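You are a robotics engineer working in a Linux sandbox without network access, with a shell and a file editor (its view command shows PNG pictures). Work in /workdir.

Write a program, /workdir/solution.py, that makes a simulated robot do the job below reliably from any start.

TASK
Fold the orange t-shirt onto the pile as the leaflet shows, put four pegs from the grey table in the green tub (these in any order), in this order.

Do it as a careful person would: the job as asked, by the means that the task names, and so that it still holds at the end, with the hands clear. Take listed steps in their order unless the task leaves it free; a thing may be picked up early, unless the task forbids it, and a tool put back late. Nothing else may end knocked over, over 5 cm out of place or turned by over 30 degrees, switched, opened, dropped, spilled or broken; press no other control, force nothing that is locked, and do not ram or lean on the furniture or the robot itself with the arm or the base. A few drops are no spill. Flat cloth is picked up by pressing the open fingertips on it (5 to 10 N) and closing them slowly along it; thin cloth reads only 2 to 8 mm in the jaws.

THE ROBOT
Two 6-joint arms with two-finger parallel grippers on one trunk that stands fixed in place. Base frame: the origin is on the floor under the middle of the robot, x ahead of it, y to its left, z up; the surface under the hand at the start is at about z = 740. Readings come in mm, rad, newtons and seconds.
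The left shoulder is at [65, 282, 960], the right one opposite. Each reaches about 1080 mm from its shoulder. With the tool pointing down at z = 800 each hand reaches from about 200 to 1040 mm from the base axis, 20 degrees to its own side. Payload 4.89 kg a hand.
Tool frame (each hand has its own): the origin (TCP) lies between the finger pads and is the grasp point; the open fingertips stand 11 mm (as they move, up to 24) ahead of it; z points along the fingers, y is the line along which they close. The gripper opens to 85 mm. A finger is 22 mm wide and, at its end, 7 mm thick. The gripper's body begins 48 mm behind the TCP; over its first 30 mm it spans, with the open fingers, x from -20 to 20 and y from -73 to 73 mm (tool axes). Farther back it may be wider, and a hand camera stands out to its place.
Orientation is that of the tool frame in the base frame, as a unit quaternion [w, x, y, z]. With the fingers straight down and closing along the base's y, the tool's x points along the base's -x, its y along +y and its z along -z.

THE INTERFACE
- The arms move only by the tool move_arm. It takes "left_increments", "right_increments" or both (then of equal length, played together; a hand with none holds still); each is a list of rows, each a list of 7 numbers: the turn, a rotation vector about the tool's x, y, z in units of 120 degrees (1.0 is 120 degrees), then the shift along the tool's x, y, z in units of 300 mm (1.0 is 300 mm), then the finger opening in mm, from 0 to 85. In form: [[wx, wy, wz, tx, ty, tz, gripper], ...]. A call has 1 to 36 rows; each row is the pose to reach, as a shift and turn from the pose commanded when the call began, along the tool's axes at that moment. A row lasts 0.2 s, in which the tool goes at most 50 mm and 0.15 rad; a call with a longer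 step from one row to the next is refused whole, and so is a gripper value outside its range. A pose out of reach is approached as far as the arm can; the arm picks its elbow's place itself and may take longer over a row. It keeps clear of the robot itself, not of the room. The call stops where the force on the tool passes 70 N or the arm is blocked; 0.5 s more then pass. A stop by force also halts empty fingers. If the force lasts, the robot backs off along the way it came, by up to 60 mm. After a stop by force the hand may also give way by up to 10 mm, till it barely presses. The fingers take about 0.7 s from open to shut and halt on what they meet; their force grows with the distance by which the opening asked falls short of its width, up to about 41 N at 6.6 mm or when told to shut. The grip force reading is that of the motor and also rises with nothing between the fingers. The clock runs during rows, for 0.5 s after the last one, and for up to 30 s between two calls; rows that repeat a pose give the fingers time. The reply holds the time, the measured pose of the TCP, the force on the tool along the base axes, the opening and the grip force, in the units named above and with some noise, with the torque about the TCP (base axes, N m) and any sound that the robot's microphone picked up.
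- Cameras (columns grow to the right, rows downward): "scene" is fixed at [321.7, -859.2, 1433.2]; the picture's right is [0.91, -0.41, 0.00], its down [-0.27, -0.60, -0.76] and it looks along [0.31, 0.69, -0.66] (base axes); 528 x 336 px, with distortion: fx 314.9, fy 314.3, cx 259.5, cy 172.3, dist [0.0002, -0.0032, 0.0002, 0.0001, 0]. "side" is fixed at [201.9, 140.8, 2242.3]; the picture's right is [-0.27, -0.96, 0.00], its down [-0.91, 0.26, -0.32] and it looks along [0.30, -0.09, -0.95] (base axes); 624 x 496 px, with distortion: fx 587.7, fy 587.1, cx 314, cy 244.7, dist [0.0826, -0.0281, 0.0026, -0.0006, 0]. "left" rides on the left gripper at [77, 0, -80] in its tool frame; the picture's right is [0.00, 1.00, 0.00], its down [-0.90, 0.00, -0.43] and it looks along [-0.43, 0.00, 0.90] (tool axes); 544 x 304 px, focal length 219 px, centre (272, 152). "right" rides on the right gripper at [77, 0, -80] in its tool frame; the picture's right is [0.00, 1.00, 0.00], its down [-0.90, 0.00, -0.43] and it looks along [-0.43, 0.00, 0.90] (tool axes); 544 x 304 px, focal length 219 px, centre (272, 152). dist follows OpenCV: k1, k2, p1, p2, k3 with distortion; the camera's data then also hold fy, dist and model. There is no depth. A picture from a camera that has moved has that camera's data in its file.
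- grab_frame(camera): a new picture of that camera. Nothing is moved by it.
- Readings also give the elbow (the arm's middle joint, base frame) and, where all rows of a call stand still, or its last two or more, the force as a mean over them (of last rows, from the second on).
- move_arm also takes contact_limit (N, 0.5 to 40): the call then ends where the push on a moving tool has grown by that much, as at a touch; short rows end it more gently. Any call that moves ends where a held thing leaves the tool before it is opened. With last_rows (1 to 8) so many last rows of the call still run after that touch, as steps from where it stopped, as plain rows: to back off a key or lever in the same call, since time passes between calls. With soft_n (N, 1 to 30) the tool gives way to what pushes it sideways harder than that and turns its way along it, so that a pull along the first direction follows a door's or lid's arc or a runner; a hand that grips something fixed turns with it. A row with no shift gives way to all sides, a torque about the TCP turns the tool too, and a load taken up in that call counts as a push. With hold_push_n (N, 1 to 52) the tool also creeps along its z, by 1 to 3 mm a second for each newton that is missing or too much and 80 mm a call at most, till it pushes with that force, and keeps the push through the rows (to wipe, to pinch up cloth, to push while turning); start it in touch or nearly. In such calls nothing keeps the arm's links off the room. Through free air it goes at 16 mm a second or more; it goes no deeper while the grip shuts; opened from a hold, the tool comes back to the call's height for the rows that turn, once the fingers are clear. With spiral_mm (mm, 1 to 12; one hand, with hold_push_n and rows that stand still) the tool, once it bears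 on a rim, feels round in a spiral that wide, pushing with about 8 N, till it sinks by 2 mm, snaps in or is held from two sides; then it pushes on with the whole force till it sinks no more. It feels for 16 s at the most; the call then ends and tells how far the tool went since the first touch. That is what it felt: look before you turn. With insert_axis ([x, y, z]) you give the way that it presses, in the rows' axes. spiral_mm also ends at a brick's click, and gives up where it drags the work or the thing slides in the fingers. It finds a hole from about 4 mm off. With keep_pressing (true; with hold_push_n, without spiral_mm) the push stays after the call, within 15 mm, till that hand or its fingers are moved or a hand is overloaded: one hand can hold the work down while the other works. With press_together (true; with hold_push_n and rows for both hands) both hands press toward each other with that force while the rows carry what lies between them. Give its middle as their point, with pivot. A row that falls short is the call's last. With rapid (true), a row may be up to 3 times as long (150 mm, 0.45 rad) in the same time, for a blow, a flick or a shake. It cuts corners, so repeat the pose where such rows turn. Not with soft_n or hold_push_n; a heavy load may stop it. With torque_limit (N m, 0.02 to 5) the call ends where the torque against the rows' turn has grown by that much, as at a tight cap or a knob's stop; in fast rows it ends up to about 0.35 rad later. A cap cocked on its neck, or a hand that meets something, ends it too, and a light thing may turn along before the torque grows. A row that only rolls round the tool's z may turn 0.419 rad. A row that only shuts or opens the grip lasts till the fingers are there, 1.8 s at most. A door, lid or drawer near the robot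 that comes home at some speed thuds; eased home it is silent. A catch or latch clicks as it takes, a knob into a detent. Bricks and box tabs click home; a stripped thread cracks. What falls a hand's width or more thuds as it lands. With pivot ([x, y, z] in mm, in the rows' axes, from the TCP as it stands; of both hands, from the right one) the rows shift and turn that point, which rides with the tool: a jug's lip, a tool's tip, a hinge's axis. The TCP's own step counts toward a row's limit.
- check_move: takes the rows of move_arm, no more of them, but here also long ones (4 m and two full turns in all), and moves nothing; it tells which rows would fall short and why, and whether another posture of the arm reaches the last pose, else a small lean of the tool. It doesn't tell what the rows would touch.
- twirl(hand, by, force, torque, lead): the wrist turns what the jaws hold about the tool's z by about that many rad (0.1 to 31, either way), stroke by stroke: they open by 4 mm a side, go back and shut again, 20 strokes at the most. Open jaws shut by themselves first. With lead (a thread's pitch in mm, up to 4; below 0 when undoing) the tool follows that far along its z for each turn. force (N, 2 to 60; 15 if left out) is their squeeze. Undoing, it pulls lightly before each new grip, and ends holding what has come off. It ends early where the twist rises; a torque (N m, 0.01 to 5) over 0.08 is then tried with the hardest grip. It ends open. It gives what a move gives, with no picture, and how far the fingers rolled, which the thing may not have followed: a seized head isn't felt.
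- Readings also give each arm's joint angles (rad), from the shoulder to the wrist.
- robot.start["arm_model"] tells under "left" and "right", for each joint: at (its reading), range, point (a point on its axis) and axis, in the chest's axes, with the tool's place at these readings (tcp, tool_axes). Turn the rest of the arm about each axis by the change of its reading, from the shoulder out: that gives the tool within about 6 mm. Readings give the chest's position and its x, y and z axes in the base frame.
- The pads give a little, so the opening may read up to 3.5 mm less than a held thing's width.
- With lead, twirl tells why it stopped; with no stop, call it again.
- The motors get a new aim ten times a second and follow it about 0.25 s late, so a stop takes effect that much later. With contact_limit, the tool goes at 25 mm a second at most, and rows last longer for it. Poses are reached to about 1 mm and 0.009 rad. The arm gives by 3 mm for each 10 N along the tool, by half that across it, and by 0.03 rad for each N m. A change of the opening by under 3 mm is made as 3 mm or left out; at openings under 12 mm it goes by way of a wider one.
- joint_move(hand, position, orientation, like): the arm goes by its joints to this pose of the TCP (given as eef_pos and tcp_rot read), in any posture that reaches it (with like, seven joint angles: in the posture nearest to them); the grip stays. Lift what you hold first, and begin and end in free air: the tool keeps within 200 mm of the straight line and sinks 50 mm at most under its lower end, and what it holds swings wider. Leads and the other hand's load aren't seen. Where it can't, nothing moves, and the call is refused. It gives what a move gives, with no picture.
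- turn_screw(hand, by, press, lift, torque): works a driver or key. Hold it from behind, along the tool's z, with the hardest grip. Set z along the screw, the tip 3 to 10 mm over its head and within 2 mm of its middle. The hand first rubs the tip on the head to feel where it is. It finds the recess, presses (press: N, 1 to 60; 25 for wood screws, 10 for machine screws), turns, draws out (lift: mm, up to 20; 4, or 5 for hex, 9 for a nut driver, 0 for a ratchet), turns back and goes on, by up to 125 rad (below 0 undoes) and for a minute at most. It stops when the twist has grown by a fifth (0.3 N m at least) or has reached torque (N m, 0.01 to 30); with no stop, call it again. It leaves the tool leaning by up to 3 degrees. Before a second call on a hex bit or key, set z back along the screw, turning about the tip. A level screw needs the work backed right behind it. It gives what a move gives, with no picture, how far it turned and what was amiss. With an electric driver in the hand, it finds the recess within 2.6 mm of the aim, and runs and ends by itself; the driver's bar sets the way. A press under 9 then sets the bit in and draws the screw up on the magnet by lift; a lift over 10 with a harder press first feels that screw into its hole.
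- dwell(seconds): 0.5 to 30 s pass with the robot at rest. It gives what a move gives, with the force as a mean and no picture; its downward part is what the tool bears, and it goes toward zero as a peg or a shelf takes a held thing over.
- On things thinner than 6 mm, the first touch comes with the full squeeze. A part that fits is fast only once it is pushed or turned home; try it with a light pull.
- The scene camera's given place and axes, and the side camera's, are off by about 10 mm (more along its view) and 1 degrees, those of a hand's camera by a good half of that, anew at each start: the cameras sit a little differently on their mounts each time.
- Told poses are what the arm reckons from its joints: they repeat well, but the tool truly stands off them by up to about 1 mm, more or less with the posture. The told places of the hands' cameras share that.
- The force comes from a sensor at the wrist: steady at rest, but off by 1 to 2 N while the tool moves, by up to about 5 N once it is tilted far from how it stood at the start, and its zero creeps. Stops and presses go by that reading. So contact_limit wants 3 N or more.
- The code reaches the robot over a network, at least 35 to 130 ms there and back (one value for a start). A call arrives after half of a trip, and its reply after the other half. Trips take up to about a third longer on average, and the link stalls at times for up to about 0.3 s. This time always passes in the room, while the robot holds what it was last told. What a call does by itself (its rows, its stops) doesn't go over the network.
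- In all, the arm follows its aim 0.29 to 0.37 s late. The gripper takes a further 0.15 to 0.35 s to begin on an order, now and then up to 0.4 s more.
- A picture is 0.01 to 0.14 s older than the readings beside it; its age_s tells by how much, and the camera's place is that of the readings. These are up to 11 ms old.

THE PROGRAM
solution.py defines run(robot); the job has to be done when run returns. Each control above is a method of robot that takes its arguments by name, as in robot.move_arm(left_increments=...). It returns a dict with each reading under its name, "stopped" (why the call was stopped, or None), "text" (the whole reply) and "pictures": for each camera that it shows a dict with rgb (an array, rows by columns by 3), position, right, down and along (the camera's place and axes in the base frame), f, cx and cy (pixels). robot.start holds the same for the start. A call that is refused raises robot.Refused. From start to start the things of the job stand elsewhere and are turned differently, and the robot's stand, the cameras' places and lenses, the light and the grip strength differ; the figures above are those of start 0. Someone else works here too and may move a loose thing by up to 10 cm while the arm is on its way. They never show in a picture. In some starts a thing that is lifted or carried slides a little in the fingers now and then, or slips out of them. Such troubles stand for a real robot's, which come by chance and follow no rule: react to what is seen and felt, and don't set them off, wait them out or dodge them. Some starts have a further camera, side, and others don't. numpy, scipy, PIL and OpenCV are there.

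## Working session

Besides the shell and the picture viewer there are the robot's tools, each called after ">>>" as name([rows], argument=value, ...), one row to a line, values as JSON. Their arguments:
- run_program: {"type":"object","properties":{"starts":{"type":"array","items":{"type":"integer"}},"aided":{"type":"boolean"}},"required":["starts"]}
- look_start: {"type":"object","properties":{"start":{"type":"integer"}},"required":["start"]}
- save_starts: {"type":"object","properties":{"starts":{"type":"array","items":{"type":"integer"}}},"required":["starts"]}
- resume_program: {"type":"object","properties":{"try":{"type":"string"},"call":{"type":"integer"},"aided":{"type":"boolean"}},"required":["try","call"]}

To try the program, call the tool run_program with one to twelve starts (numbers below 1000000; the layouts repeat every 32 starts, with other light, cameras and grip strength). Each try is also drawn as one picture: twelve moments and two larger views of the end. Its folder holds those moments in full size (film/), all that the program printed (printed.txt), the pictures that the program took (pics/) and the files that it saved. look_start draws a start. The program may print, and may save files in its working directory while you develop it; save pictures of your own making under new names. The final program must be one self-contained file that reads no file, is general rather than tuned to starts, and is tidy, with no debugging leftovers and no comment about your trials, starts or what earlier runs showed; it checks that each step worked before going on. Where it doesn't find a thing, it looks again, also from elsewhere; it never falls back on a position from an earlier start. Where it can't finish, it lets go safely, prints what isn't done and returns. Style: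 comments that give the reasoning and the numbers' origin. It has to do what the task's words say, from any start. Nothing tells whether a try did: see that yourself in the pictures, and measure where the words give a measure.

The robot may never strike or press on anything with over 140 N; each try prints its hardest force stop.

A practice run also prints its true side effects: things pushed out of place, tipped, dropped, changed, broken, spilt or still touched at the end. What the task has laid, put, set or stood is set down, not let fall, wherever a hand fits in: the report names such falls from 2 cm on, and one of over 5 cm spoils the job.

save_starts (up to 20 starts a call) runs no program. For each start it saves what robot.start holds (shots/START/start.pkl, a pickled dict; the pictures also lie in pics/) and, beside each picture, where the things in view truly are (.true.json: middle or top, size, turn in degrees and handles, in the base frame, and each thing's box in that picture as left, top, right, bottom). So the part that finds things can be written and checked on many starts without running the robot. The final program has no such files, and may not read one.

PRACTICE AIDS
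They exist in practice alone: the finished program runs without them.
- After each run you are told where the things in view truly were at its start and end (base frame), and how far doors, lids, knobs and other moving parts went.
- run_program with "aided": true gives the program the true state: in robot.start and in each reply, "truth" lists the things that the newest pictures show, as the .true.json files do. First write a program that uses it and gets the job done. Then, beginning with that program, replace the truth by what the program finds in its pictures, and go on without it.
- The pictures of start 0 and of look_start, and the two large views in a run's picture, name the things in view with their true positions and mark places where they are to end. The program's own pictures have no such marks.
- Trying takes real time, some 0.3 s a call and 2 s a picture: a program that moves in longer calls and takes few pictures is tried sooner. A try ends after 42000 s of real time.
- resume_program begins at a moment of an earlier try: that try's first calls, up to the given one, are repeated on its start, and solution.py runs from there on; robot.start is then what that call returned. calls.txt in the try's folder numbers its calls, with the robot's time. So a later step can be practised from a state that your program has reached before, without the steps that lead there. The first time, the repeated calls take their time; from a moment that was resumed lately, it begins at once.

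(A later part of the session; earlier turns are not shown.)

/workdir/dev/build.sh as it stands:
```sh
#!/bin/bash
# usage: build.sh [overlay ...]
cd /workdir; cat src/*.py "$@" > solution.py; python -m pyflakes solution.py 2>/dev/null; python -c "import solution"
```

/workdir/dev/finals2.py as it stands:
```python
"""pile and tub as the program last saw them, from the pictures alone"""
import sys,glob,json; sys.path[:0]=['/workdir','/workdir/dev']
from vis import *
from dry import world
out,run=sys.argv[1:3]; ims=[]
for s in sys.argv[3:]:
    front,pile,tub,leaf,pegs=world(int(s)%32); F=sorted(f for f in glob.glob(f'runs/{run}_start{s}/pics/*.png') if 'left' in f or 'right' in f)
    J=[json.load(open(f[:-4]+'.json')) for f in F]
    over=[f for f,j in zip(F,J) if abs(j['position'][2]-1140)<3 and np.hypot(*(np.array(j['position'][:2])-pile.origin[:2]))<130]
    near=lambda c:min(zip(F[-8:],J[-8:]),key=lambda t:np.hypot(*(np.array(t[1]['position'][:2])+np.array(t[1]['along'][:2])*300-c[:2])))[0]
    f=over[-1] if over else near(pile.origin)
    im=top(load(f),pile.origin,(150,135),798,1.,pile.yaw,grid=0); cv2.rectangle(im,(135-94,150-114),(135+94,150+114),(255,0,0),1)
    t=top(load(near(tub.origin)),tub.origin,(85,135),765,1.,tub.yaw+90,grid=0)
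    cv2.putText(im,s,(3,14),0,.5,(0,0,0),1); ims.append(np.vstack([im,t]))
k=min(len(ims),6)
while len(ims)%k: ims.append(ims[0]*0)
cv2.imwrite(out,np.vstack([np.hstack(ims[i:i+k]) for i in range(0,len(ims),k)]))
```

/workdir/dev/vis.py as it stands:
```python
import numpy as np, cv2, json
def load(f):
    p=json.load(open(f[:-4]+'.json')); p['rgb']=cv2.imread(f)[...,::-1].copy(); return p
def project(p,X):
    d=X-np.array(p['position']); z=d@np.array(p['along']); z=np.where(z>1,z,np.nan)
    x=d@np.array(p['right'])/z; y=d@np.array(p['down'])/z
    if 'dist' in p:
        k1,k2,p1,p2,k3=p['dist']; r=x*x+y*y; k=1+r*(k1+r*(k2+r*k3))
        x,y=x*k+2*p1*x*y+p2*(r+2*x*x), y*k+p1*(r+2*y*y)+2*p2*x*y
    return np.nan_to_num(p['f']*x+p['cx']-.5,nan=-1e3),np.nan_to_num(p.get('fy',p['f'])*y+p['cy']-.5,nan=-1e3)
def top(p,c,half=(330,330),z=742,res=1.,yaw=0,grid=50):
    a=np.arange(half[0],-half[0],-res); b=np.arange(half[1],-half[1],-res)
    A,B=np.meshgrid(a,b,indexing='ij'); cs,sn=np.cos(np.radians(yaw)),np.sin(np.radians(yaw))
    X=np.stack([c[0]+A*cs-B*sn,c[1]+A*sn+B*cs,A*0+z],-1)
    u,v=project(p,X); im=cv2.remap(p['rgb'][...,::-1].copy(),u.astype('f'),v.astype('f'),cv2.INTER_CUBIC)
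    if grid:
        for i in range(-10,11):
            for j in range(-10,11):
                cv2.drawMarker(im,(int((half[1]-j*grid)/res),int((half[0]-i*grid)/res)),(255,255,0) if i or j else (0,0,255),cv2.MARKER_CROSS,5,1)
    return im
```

>>> run_program(starts=[1,2,14,25,882451,421596,933930,361002,437751,302901,348190,298502])

```text
start 1: the program ran to its end; ended at 320 s after 183 calls; force stops 0; side effects: none; picture: runs/041_start1/film.png
truly, at the start (base frame, mm): orange t-shirt middle [521.0, -130.0, 742.0], its own corners (two of the hem, then the upper outer ends) [[281.0, 24.0, 742.0], [299.0, -308.0, 742.0], [649.0, -376.0, 743.0], [623.0, 128.0, 743.0]], the middle of its top edge [724.0, -119.0, 742.0], 100% lying open; peg middle [504.0, 470.0, 748.0], turned -23.0 degrees; green tub top [462.0, 285.0, 743.0], turned 52.0 degrees; peg middle [759.0, 192.0, 748.0], turned 170.0 degrees; peg middle [945.0, -542.0, 748.0], turned -14.0 degrees; peg middle [706.0, -484.0, 748.0], turned -162.0 degrees; green tub middle [462.0, 285.0, 767.0], turned 52.0 degrees; folded t-shirt middle [422.0, -546.0, 771.0], turned -81.0 degrees; folded t-shirt middle [424.0, -549.0, 750.0], turned -84.0 degrees
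truly, at the end (base frame, mm): orange t-shirt middle [406.0, -548.0, 795.0], its own corners (two of the hem, then the upper outer ends) [[485.0, -509.0, 787.0], [493.0, -556.0, 789.0], [485.0, -572.0, 795.0], [445.0, -578.0, 804.0]], the middle of its top edge [521.0, -520.0, 783.0], 28% lying open; peg middle [476.0, 273.0, 752.0], turned 50.0 degrees; green tub top [462.0, 285.0, 743.0], turned 52.0 degrees; peg middle [450.0, 296.0, 752.0], turned -128.0 degrees; peg middle [446.0, 269.0, 768.0], turned 101.0 degrees; peg middle [475.0, 304.0, 768.0], turned -82.0 degrees; leaflet middle [890.0, -141.0, 873.0], turned -97.0 degrees
# sleeve {(1, 7)}
# sleeve {(-1, 13)}
The shirt's edges (near, far, right, left) are off the pile's by [ 3. -4. -7.  7.] mm.
The shirt is on the pile and the pegs are in the tub.

start 2: the program ran to its end; ended at 325 s after 183 calls; force stops 0; side effects: none; picture: runs/041_start2/film.png
truly, at the start (base frame, mm): orange t-shirt middle [513.0, -2.0, 742.0], its own corners (two of the hem, then the upper outer ends) [[281.0, 164.0, 742.0], [282.0, -169.0, 742.0], [628.0, -254.0, 743.0], [627.0, 250.0, 743.0]], the middle of its top edge [716.0, -2.0, 742.0], 100% lying open; peg middle [659.0, -370.0, 748.0], turned 27.0 degrees; peg middle [754.0, 523.0, 748.0], turned 157.0 degrees; peg middle [942.0, 390.0, 748.0], turned 10.0 degrees; peg middle [663.0, -514.0, 748.0], turned 87.0 degrees; green tub middle [461.0, 428.0, 767.0], turned 17.0 degrees; folded t-shirt middle [420.0, -458.0, 771.0], turned -99.0 degrees; folded t-shirt middle [417.0, -472.0, 750.0], turned -102.0 degrees
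truly, at the end (base frame, mm): orange t-shirt middle [410.0, -455.0, 795.0], its own corners (two of the hem, then the upper outer ends) [[485.0, -458.0, 788.0], [494.0, -508.0, 786.0], [442.0, -418.0, 792.0], [490.0, -403.0, 795.0]], the middle of its top edge [522.0, -487.0, 783.0], 28% lying open; peg middle [467.0, 412.0, 752.0], turned -162.0 degrees; peg middle [454.0, 444.0, 752.0], turned 18.0 degrees; peg middle [439.0, 427.0, 768.0], turned -112.0 degrees; peg middle [479.0, 434.0, 768.0], turned 63.0 degrees; leaflet middle [891.0, -62.0, 873.0], turned -82.0 degrees
# sleeve {(1, 15)}
# sleeve {(-1, 6)}
The shirt's edges (near, far, right, left) are off the pile's by [-0.  0.  5. -3.] mm.
The shirt is on the pile and the pegs are in the tub.

start 14: the program ran to its end; ended at 332 s after 193 calls; force stops 0; side effects: none; picture: runs/041_start14/film.png
truly, at the start (base frame, mm): orange t-shirt middle [650.0, 3.0, 742.0], its own corners (two of the hem, then the upper outer ends) [[403.0, 144.0, 742.0], [437.0, -187.0, 742.0], [790.0, -237.0, 743.0], [738.0, 265.0, 743.0]], the middle of its top edge [852.0, 23.0, 742.0], 100% lying open; peg middle [1020.0, 319.0, 748.0], turned -19.0 degrees; green tub top [683.0, 396.0, 743.0], turned -5.0 degrees; peg middle [905.0, -353.0, 748.0], turned 58.0 degrees; peg middle [803.0, -400.0, 748.0], turned 90.0 degrees; peg middle [453.0, 452.0, 748.0], turned 162.0 degrees; green tub middle [683.0, 396.0, 767.0], turned -5.0 degrees; folded t-shirt middle [519.0, -429.0, 771.0], turned -79.0 degrees; folded t-shirt middle [521.0, -431.0, 750.0], turned -81.0 degrees
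truly, at the end (base frame, mm): orange t-shirt middle [508.0, -426.0, 794.0], its own corners (two of the hem, then the upper outer ends) [[579.0, -381.0, 789.0], [597.0, -433.0, 789.0], [537.0, -369.0, 792.0], [582.0, -413.0, 788.0]], the middle of its top edge [629.0, -416.0, 783.0], 29% lying open; peg middle [685.0, 381.0, 752.0], turned 177.0 degrees; green tub top [684.0, 399.0, 743.0], turned -4.0 degrees; peg middle [687.0, 419.0, 752.0], turned -3.0 degrees; peg middle [661.0, 401.0, 768.0], turned 46.0 degrees; peg middle [706.0, 399.0, 768.0], turned -140.0 degrees; leaflet middle [995.0, -56.0, 873.0], turned -84.0 degrees
# sleeve {(1, 8)}
# sleeve {(-1, 4)}
The shirt's edges (near, far, right, left) are off the pile's by [0. 4. 0. 2.] mm.
The shirt is on the pile and the pegs are in the tub.

start 25: the program ran to its end; ended at 335 s after 183 calls; force stops 0; side effects: none; picture: runs/041_start25/film.png
truly, at the start (base frame, mm): orange t-shirt middle [519.0, 101.0, 742.0], its own corners (two of the hem, then the upper outer ends) [[287.0, 267.0, 742.0], [288.0, -66.0, 742.0], [635.0, -151.0, 743.0], [633.0, 354.0, 743.0]], the middle of its top edge [722.0, 102.0, 742.0], 100% lying open; peg middle [780.0, -234.0, 748.0], turned 121.0 degrees; green tub top [413.0, 579.0, 743.0], turned -139.0 degrees; peg middle [631.0, 466.0, 748.0], turned -34.0 degrees; peg middle [888.0, 523.0, 748.0], turned 144.0 degrees; peg middle [565.0, -552.0, 748.0], turned -5.0 degrees; green tub middle [413.0, 579.0, 767.0], turned -139.0 degrees; folded t-shirt middle [479.0, -364.0, 771.0], turned -78.0 degrees; folded t-shirt middle [482.0, -366.0, 750.0], turned -81.0 degrees; leaflet middle [888.0, 109.0, 873.0], turned -77.0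 degrees
truly, at the end (base frame, mm): orange t-shirt middle [465.0, -365.0, 793.0], its own corners (two of the hem, then the upper outer ends) [[539.0, -310.0, 786.0], [550.0, -366.0, 788.0], [553.0, -428.0, 789.0], [513.0, -375.0, 800.0]], the middle of its top edge [581.0, -324.0, 783.0], 29% lying open; peg middle [424.0, 562.0, 752.0], turned 39.0 degrees; green tub top [413.0, 578.0, 743.0], turned -139.0 degrees; peg middle [401.0, 588.0, 752.0], turned -139.0 degrees; peg middle [395.0, 565.0, 768.0], turned 92.0 degrees; peg middle [429.0, 592.0, 768.0], turned -94.0 degrees; leaflet middle [890.0, 109.0, 873.0], turned -78.0 degrees
# sleeve {(1, 6)}
# sleeve {(-1, 16)}
The shirt's edges (near, far, right, left) are off the pile's by [ 5.  3. -8. 11.] mm.
The shirt is on the pile and the pegs are in the tub.

start 882451: the program ran to its end; ended at 355 s after 194 calls; force stops 0; side effects: none; picture: runs/041_start882451/film.png
truly, at the start (base frame, mm): orange t-shirt middle [603.0, 28.0, 742.0], its own corners (two of the hem, then the upper outer ends) [[365.0, 185.0, 742.0], [379.0, -148.0, 742.0], [728.0, -219.0, 743.0], [707.0, 285.0, 743.0]], the middle of its top edge [806.0, 37.0, 742.0], 100% lying open; peg middle [514.0, -556.0, 748.0], turned -49.0 degrees; green tub top [498.0, 394.0, 743.0], turned -125.0 degrees; peg middle [970.0, -511.0, 748.0], turned 8.0 degrees; peg middle [982.0, 395.0, 748.0], turned 135.0 degrees; peg middle [747.0, 420.0, 748.0], turned 161.0 degrees; green tub middle [498.0, 394.0, 767.0], turned -125.0 degrees; folded t-shirt middle [568.0, -348.0, 771.0], turned -85.0 degrees; folded t-shirt middle [570.0, -353.0, 750.0], turned -88.0 degrees
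truly, at the end (base frame, mm): orange t-shirt middle [556.0, -346.0, 792.0], its own corners (two of the hem, then the upper outer ends) [[637.0, -282.0, 785.0], [641.0, -363.0, 788.0], [598.0, -305.0, 794.0], [611.0, -388.0, 795.0]], the middle of its top edge [678.0, -340.0, 783.0], 31% lying open; peg middle [514.0, 385.0, 752.0], turned -126.0 degrees; green tub top [498.0, 394.0, 743.0], turned -125.0 degrees; peg middle [485.0, 405.0, 752.0], turned -126.0 degrees; peg middle [484.0, 377.0, 768.0], turned -74.0 degrees; peg middle [511.0, 413.0, 768.0], turned -79.0 degrees; leaflet middle [988.0, -96.0, 873.0], turned -77.0 degrees
# sleeve {(1, 3)}
# sleeve {(-1, 0)}
The shirt's edges (near, far, right, left) are off the pile's by [3. 5. 7. 6.] mm.
The shirt is on the pile and the pegs are in the tub.

start 421596: the program ran to its end; ended at 313 s after 183 calls; force stops 0; side effects: none; picture: runs/041_start421596/film.png
truly, at the start (base frame, mm): orange t-shirt middle [621.0, 70.0, 742.0], its own corners (two of the hem, then the upper outer ends) [[381.0, 224.0, 742.0], [399.0, -108.0, 742.0], [749.0, -176.0, 743.0], [723.0, 328.0, 743.0]], the middle of its top edge [824.0, 81.0, 742.0], 100% lying open; peg middle [441.0, 591.0, 748.0], turned -167.0 degrees; green tub top [593.0, 451.0, 743.0], turned 29.0 degrees; peg middle [741.0, -225.0, 748.0], turned -17.0 degrees; peg middle [398.0, 447.0, 748.0], turned -79.0 degrees; peg middle [867.0, -196.0, 748.0], turned -59.0 degrees; green tub middle [593.0, 451.0, 767.0], turned 29.0 degrees; folded t-shirt middle [521.0, -309.0, 771.0], turned -98.0 degrees; folded t-shirt middle [518.0, -323.0, 750.0], turned -101.0 degrees
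truly, at the end (base frame, mm): orange t-shirt middle [509.0, -310.0, 793.0], its own corners (two of the hem, then the upper outer ends) [[604.0, -286.0, 788.0], [593.0, -348.0, 789.0], [561.0, -271.0, 791.0], [541.0, -373.0, 804.0]], the middle of its top edge [628.0, -328.0, 783.0], 28% lying open; peg middle [601.0, 435.0, 752.0], turned 29.0 degrees; green tub top [593.0, 451.0, 743.0], turned 29.0 degrees; peg middle [585.0, 466.0, 752.0], turned -150.0 degrees; peg middle [572.0, 441.0, 768.0], turned -99.0 degrees; peg middle [611.0, 461.0, 768.0], turned -104.0 degrees; leaflet middle [997.0, 171.0, 873.0], turned -86.0 degrees
# sleeve {(1, 0)}
# sleeve {(-1, 0)}
The shirt's edges (near, far, right, left) are off the pile's by [-3.  2.  6. -4.] mm.
The shirt is on the pile and the pegs are in the tub.

start 933930: the program ran to its end; ended at 319 s after 186 calls; force stops 0; side effects: none; picture: runs/041_start933930/film.png
truly, at the start (base frame, mm): orange t-shirt middle [671.0, -30.0, 742.0], its own corners (two of the hem, then the upper outer ends) [[431.0, 124.0, 742.0], [449.0, -208.0, 742.0], [799.0, -276.0, 743.0], [773.0, 228.0, 743.0]], the middle of its top edge [874.0, -19.0, 742.0], 100% lying open; peg middle [964.0, -315.0, 748.0], turned -115.0 degrees; green tub top [563.0, 263.0, 743.0], turned -76.0 degrees; peg middle [1008.0, -525.0, 748.0], turned -19.0 degrees; peg middle [636.0, 533.0, 748.0], turned 83.0 degrees; peg middle [915.0, 406.0, 748.0], turned 169.0 degrees; folded t-shirt middle [585.0, -415.0, 771.0], turned -100.0 degrees; folded t-shirt middle [582.0, -428.0, 750.0], turned -102.0 degrees; green tub middle [563.0, 263.0, 767.0], turned -76.0 degrees
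truly, at the end (base frame, mm): orange t-shirt middle [576.0, -415.0, 795.0], its own corners (two of the hem, then the upper outer ends) [[655.0, -416.0, 789.0], [657.0, -461.0, 791.0], [631.0, -374.0, 797.0], [624.0, -456.0, 804.0]], the middle of its top edge [695.0, -435.0, 783.0], 29% lying open; peg middle [581.0, 268.0, 752.0], turned 104.0 degrees; green tub top [562.0, 263.0, 743.0], turned -75.0 degrees; peg middle [545.0, 260.0, 752.0], turned 105.0 degrees; peg middle [566.0, 240.0, 768.0], turned -24.0 degrees; peg middle [552.0, 285.0, 768.0], turned -30.0 degrees; leaflet middle [1088.0, 39.0, 873.0], turned -95.0 degrees
# sleeve {(1, 5)}
# sleeve {(-1, 3)}
The shirt's edges (near, far, right, left) are off the pile's by [-1.  3.  3. -2.] mm.
The shirt is on the pile and the pegs are in the tub.

start 361002: the program ran to its end; ended at 340 s after 184 calls; force stops 0; side effects: none; picture: runs/041_start361002/film.png
truly, at the start (base frame, mm): orange t-shirt middle [671.0, -30.0, 742.0], its own corners (two of the hem, then the upper outer ends) [[431.0, 124.0, 742.0], [449.0, -208.0, 742.0], [799.0, -276.0, 743.0], [773.0, 228.0, 743.0]], the middle of its top edge [874.0, -19.0, 742.0], 100% lying open; peg middle [964.0, -315.0, 748.0], turned -115.0 degrees; green tub top [563.0, 263.0, 743.0], turned -76.0 degrees; peg middle [1008.0, -525.0, 748.0], turned -19.0 degrees; peg middle [636.0, 533.0, 748.0], turned 83.0 degrees; peg middle [915.0, 406.0, 748.0], turned 169.0 degrees; folded t-shirt middle [585.0, -415.0, 771.0], turned -100.0 degrees; folded t-shirt middle [582.0, -428.0, 750.0], turned -102.0 degrees; green tub middle [563.0, 263.0, 767.0], turned -76.0 degrees
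truly, at the end (base frame, mm): orange t-shirt middle [574.0, -412.0, 793.0], its own corners (two of the hem, then the upper outer ends) [[655.0, -395.0, 787.0], [650.0, -466.0, 785.0], [633.0, -368.0, 794.0], [629.0, -458.0, 794.0]], the middle of its top edge [696.0, -430.0, 783.0], 30% lying open; peg middle [586.0, 269.0, 752.0], turned 104.0 degrees; green tub top [565.0, 263.0, 743.0], turned -75.0 degrees; peg middle [552.0, 261.0, 752.0], turned 105.0 degrees; peg middle [573.0, 241.0, 768.0], turned -26.0 degrees; peg middle [562.0, 286.0, 768.0], turned -29.0 degrees; leaflet middle [1088.0, 39.0, 873.0], turned -95.0 degrees
# sleeve {(1, 5)}
# sleeve {(-1, 3)}
The shirt's edges (near, far, right, left) are off the pile's by [3. 6. 1. 8.] mm.
The shirt is on the pile and the pegs are in the tub.

start 437751: the program ran to its end; ended at 337 s after 183 calls; force stops 0; side effects: none; picture: runs/041_start437751/film.png
truly, at the start (base frame, mm): orange t-shirt middle [721.0, 70.0, 742.0], its own corners (two of the hem, then the upper outer ends) [[481.0, 224.0, 742.0], [499.0, -108.0, 742.0], [849.0, -176.0, 743.0], [823.0, 328.0, 743.0]], the middle of its top edge [924.0, 81.0, 742.0], 100% lying open; peg middle [611.0, -505.0, 748.0], turned 95.0 degrees; green tub top [646.0, 367.0, 743.0], turned -180.0 degrees; peg middle [906.0, 432.0, 748.0], turned -71.0 degrees; peg middle [947.0, -468.0, 748.0], turned -116.0 degrees; peg middle [734.0, 639.0, 748.0], turned 8.0 degrees; green tub middle [646.0, 367.0, 767.0], turned -180.0 degrees; folded t-shirt middle [647.0, -308.0, 771.0], turned -85.0 degrees; folded t-shirt middle [649.0, -314.0, 750.0], turned -88.0 degrees
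truly, at the end (base frame, mm): orange t-shirt middle [633.0, -310.0, 794.0], its own corners (two of the hem, then the upper outer ends) [[715.0, -282.0, 792.0], [717.0, -330.0, 785.0], [671.0, -267.0, 794.0], [679.0, -359.0, 797.0]], the middle of its top edge [750.0, -291.0, 783.0], 29% lying open; peg middle [647.0, 350.0, 752.0], turned -1.0 degrees; green tub top [646.0, 369.0, 743.0], turned -179.0 degrees; peg middle [646.0, 387.0, 752.0], turned 1.0 degrees; peg middle [624.0, 373.0, 768.0], turned -128.0 degrees; peg middle [666.0, 370.0, 768.0], turned 45.0 degrees; leaflet middle [1082.0, 105.0, 873.0], turned -84.0 degrees
# sleeve {(1, 4)}
# sleeve {(-1, 6)}
The shirt's edges (near, far, right, left) are off the pile's by [4. 1. 1. 0.] mm.
The shirt is on the pile and the pegs are in the tub.

start 302901: the program ran to its end; ended at 336 s after 184 calls; force stops 0; side effects: none; picture: runs/041_start302901/film.png
truly, at the start (base frame, mm): orange t-shirt middle [736.0, 44.0, 742.0], its own corners (two of the hem, then the upper outer ends) [[498.0, 200.0, 742.0], [512.0, -132.0, 742.0], [862.0, -203.0, 743.0], [840.0, 301.0, 743.0]], the middle of its top edge [939.0, 53.0, 742.0], 100% lying open; peg middle [842.0, 459.0, 748.0], turned 52.0 degrees; green tub top [618.0, 379.0, 743.0], turned 67.0 degrees; peg middle [927.0, -435.0, 748.0], turned 101.0 degrees; peg middle [825.0, -461.0, 748.0], turned -83.0 degrees; peg middle [945.0, 382.0, 748.0], turned -87.0 degrees; folded t-shirt middle [616.0, -357.0, 771.0], turned -86.0 degrees; folded t-shirt middle [618.0, -363.0, 750.0], turned -88.0 degrees; green tub middle [618.0, 379.0, 767.0], turned 67.0 degrees
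truly, at the end (base frame, mm): orange t-shirt middle [603.0, -361.0, 793.0], its own corners (two of the hem, then the upper outer ends) [[687.0, -330.0, 788.0], [692.0, -397.0, 790.0], [647.0, -312.0, 795.0], [657.0, -410.0, 804.0]], the middle of its top edge [723.0, -354.0, 783.0], 29% lying open; peg middle [635.0, 371.0, 752.0], turned -113.0 degrees; green tub top [619.0, 378.0, 743.0], turned 67.0 degrees; peg middle [603.0, 386.0, 752.0], turned -113.0 degrees; peg middle [606.0, 359.0, 768.0], turned -61.0 degrees; peg middle [627.0, 395.0, 768.0], turned 113.0 degrees; leaflet middle [1085.0, 60.0, 873.0], turned -98.0 degrees
# sleeve {(1, 4)}
# sleeve {(-1, 1)}
The shirt's edges (near, far, right, left) are off the pile's by [ 2.  1.  7. -3.] mm.
The shirt is on the pile and the pegs are in the tub.

start 348190: the program ran to its end; ended at 325 s after 184 calls; force stops 0; side effects: none; picture: runs/041_start348190/film.png
truly, at the start (base frame, mm): orange t-shirt middle [642.0, 27.0, 742.0], its own corners (two of the hem, then the upper outer ends) [[402.0, 182.0, 742.0], [419.0, -151.0, 742.0], [769.0, -219.0, 743.0], [744.0, 285.0, 743.0]], the middle of its top edge [845.0, 37.0, 742.0], 100% lying open; peg middle [684.0, 525.0, 748.0], turned -58.0 degrees; green tub top [576.0, 350.0, 743.0], turned -7.0 degrees; peg middle [546.0, -555.0, 748.0], turned 36.0 degrees; peg middle [996.0, -348.0, 748.0], turned 127.0 degrees; peg middle [922.0, 567.0, 748.0], turned -165.0 degrees; green tub middle [576.0, 350.0, 767.0], turned -7.0 degrees; folded t-shirt middle [598.0, -363.0, 771.0], turned -93.0 degrees; folded t-shirt middle [596.0, -374.0, 750.0], turned -95.0 degrees
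truly, at the end (base frame, mm): orange t-shirt middle [585.0, -358.0, 794.0], its own corners (two of the hem, then the upper outer ends) [[671.0, -321.0, 792.0], [667.0, -390.0, 790.0], [644.0, -315.0, 798.0], [639.0, -407.0, 797.0]], the middle of its top edge [706.0, -364.0, 783.0], 29% lying open; peg middle [575.0, 334.0, 752.0], turned -8.0 degrees; green tub top [577.0, 351.0, 743.0], turned -7.0 degrees; peg middle [579.0, 369.0, 752.0], turned 173.0 degrees; peg middle [554.0, 356.0, 768.0], turned -135.0 degrees; peg middle [596.0, 349.0, 768.0], turned 38.0 degrees; leaflet middle [1066.0, -33.0, 873.0], turned -77.0 degrees
# sleeve {(1, 2)}
# sleeve {(-1, 0)}
The shirt's edges (near, far, right, left) are off the pile's by [ 2.  4. -3. 10.] mm.
The shirt is on the pile and the pegs are in the tub.

start 298502: the program ran to its end; ended at 308 s after 184 calls; force stops 0; side effects: none; picture: runs/041_start298502/film.png
truly, at the start (base frame, mm): orange t-shirt middle [464.0, -46.0, 742.0], its own corners (two of the hem, then the upper outer ends) [[225.0, 110.0, 742.0], [240.0, -223.0, 742.0], [590.0, -293.0, 743.0], [567.0, 211.0, 743.0]], the middle of its top edge [667.0, -37.0, 742.0], 100% lying open; peg middle [654.0, 418.0, 748.0], turned 80.0 degrees; peg middle [937.0, -401.0, 748.0], turned -169.0 degrees; peg middle [938.0, 291.0, 748.0], turned -10.0 degrees; peg middle [795.0, -419.0, 748.0], turned -122.0 degrees; leaflet middle [809.0, -69.0, 873.0], turned -89.0 degrees; green tub middle [398.0, 266.0, 767.0], turned -28.0 degrees; folded t-shirt middle [418.0, -466.0, 771.0], turned -82.0 degrees; folded t-shirt middle [420.0, -469.0, 750.0], turned -84.0 degrees
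truly, at the end (base frame, mm): orange t-shirt middle [407.0, -468.0, 794.0], its own corners (two of the hem, then the upper outer ends) [[484.0, -416.0, 790.0], [496.0, -489.0, 791.0], [453.0, -420.0, 792.0], [472.0, -463.0, 804.0]], the middle of its top edge [526.0, -463.0, 783.0], 29% lying open; peg middle [406.0, 283.0, 752.0], turned 153.0 degrees; green tub top [398.0, 266.0, 743.0], turned -28.0 degrees; peg middle [392.0, 251.0, 752.0], turned -27.0 degrees; peg middle [419.0, 253.0, 768.0], turned -157.0 degrees; peg middle [381.0, 274.0, 768.0], turned -162.0 degrees; leaflet middle [809.0, -69.0, 873.0], turned -89.0 degrees
# sleeve {(1, 0)}
# sleeve {(-1, 0)}
The shirt's edges (near, far, right, left) are off the pile's by [ 1.  3.  6. -0.] mm.
The shirt is on the pile and the pegs are in the tub.
```

```bash
cd /workdir; dev/build.sh; python dev/finals2.py /tmp/m.png 041 1 2 14 25 882451 421596 933930 361002 437751 302901 348190 298502 && python - <<'EOF'
import cv2,numpy as np
m=cv2.imread('/tmp/m.png'); cv2.imwrite('/tmp/m.png',np.vstack([m[:300],m[470:770]])); print('ok')
EOF
for s in 882451 933930; do sed -n 40,80p runs/041_start$s/calls.txt | awk '{printf "%s:%s%s ",$1,$2,substr($4,1,1)}'; echo; done
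```

```text
ok
40:52.5m 41:52.6g 42:52.7g 43:55.9m 44:59.3m 45:59.3g 46:59.5g 47:60.9m 48:64.0m 49:65.5m 50:67.5m 51:69.6m 52:71.0m 53:74.0m 54:76.8m 55:76.8g 56:77.0g 57:80.7m 58:80.7g 59:80.9g 60:82.2m 61:85.4m 62:86.9m 63:88.6m 64:90.2m 65:91.5m 66:94.4m 67:97.2m 68:97.3g 69:97.4g 70:101.2m 71:101.2g 72:101.4g 73:102.9m 74:106.1m 75:110.9m 76:113.8m 77:117.4m 78:117.5g 79:121.6m 80:121.7g 
40:54.0m 41:54.0g 42:54.1g 43:57.8m 44:57.9g 45:58.0g 46:59.3m 47:62.4m 48:64.3m 49:65.7m 50:67.2m 51:69.3m 52:72.8m 53:76.0m 54:76.1g 55:76.2g 56:79.8m 57:83.0m 58:83.0g 59:83.1g 60:85.6m 61:88.7m 62:90.0m 63:91.0m 64:92.2m 65:93.7m 66:96.5m 67:99.3m 68:99.3g 69:99.4g 70:103.5m 71:103.6g 72:103.7g 73:105.1m 74:108.1m 75:112.0m 76:114.9m 77:118.8m 78:118.9g 79:122.8m 80:122.9g 
```

View /tmp/m.png

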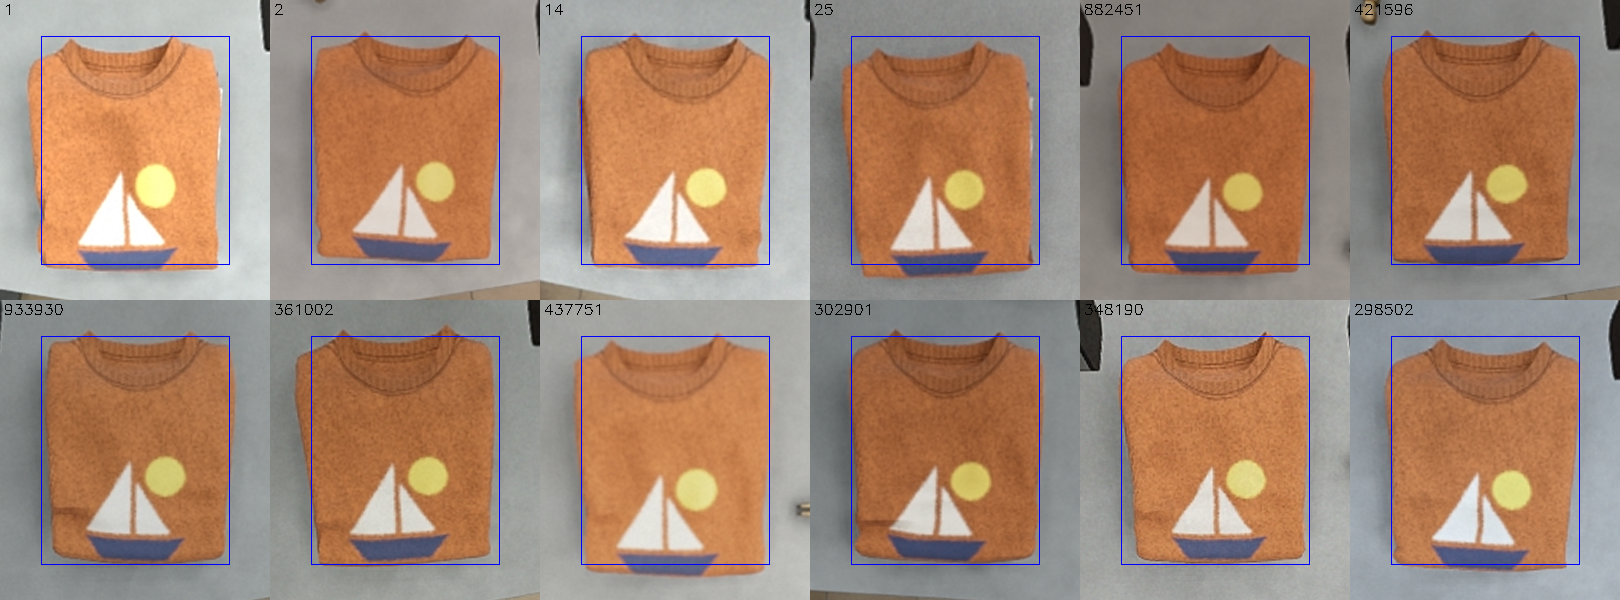

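```bash
cd /workdir; cat src/*.py | cmp - solution.py && echo clean; grep -c -E '_FORCE|# sleeve' solution.py; awk 'length>100' solution.py | wc -l; diff dev/sol_038.py solution.py; cp solution.py dev/sol_042.py
```

```text
clean
0
0
109c109,112
< FOLDED_SIDE = COLLAR + [(8, PILE_HALF), (SHIRT_LENGTH, PILE_HALF)]
---
> # The sides are folded in a little farther at the hem. That end is tucked under the chest, and as
> # it widens by some 10 mm a side while the packet hangs, it would show there otherwise.
> HEM_HALF = PILE_HALF - 9
> FOLDED_SIDE = COLLAR + [(8, PILE_HALF), (SHIRT_LENGTH, HEM_HALF)]
628a632
>         self.sleeve_places_tried = set()
937a942
>     No place is tried twice.
941c946,948
<     down, room = unit(end - tip), work.room()
---
>     # The tub's rim is as high as the knuckles, and a hand that rests on it doesn't press the
>     # cloth. So it gets 8 mm more room, which covers the errors in its place and in the sleeve's.
>     down, room = unit(end - tip), work.room(block(TUB * 1.1, work.tub, TUB_TOP))
950c957
<     choices += [(Spot(tip - out * along, -down), True) for along in (14, 25)]
---
>     choices += [(Spot(tip - out * along, -down), True) for along in (14, 25, 38, 50)]
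953c960
<     for spot, at_edge in choices:
---
>     for number, (spot, at_edge) in enumerate(choices):
955c962,964
<         if clearance(room, hand, pose) > 2 and outward(pose, spot.out)[2] < 0.04:
---
>         free = clearance(room, hand, pose) > 2 and outward(pose, spot.out)[2] < 0.04
>         if free and (side, number) not in work.sleeve_places_tried:
>             work.sleeve_places_tried.add((side, number))
960,961c969,970
< def flap_way(shirt, side, hand, held, out, rise, lean):
<     """The arc on which a held point goes over the fold line, and `out` as it ends up.
---
> def flap_way(line, hand, held, out, rise, lean):
>     """The arc on which a held point goes over the fold `line`, and `out` as it ends up.
966,970c975,977
<     a, b, _ = shirt.local(held)
<     # The fold's bend takes up 2 mm of the width.
<     line = PILE_HALF + 2
<     radius, swing = side * b - line, 2 * side * np.degrees(np.arcsin(out @ shirt.u))
<     laid = out - 2 * shirt.v * (out @ shirt.v)
---
>     a, b, _ = line.local(held)
>     swing = 2 * np.sign(b) * np.degrees(np.arcsin(out @ line.u))
>     laid = out - 2 * line.v * (out @ line.v)
973,974c980
<         tip = shirt.at(a, side * (line + radius * np.cos(np.pi * f)),
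<                        2 + rise * radius * np.sin(np.pi * f) + 15 * f)
---
>         tip = line.at(a, b * np.cos(np.pi * f), 2 + rise * abs(b) * np.sin(np.pi * f) + 15 * f)
987a994,996
>     # The fold's bend takes up width: 2 mm at the hem, 8 mm at the shoulder with its sleeve.
>     top, bottom = shirt.at(vec(0, SHIRT_LENGTH), side * vec(PILE_HALF + 8, HEM_HALF + 2))
>     line = Frame(top, heading(bottom - top))
989,990c998,999
<     arcs = {near: flap_way(shirt, side, near, held[near], sleeve.out, 0.78, 40),
<             far: flap_way(shirt, side, far, held[far], flank.out, 1.15, 15)}
---
>     arcs = {near: flap_way(line, near, held[near], sleeve.out, 0.78, 40),
>             far: flap_way(line, far, held[far], flank.out, 1.15, 15)}
1000c1009
<     held = take_hold(work, corner_spots(shirt, views, SHIRT_LENGTH, PILE_HALF, 4, 25), LAYERS, 4)
---
>     held = take_hold(work, corner_spots(shirt, views, SHIRT_LENGTH, HEM_HALF, 4, 22), LAYERS, 4)
1225a1235,1237
>     if grasp.axes[:, 0] @ arms.pose[hand].axes[:, 0] < 0:
>         # The jaws fit either way round, and the hand is not to spin so close to the table.
>         grasp = grasp._replace(axes=grasp.axes * (-1, -1, 1))
1306,1307c1318,1320
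<         elif np.linalg.norm(work.tub.origin - expected.origin) < 15:
<             place = work.tub.moved(a, b, yaw)
---
>         elif cdist(work.tub.at(*TUB.T), expected.at(*TUB.T)).diagonal().max() < 15:
>             # The hand keeps its turn, or `holding` might choose the other one and spin it.
>             place = Frame(work.tub.at(a, b), expected.yaw + yaw)
```

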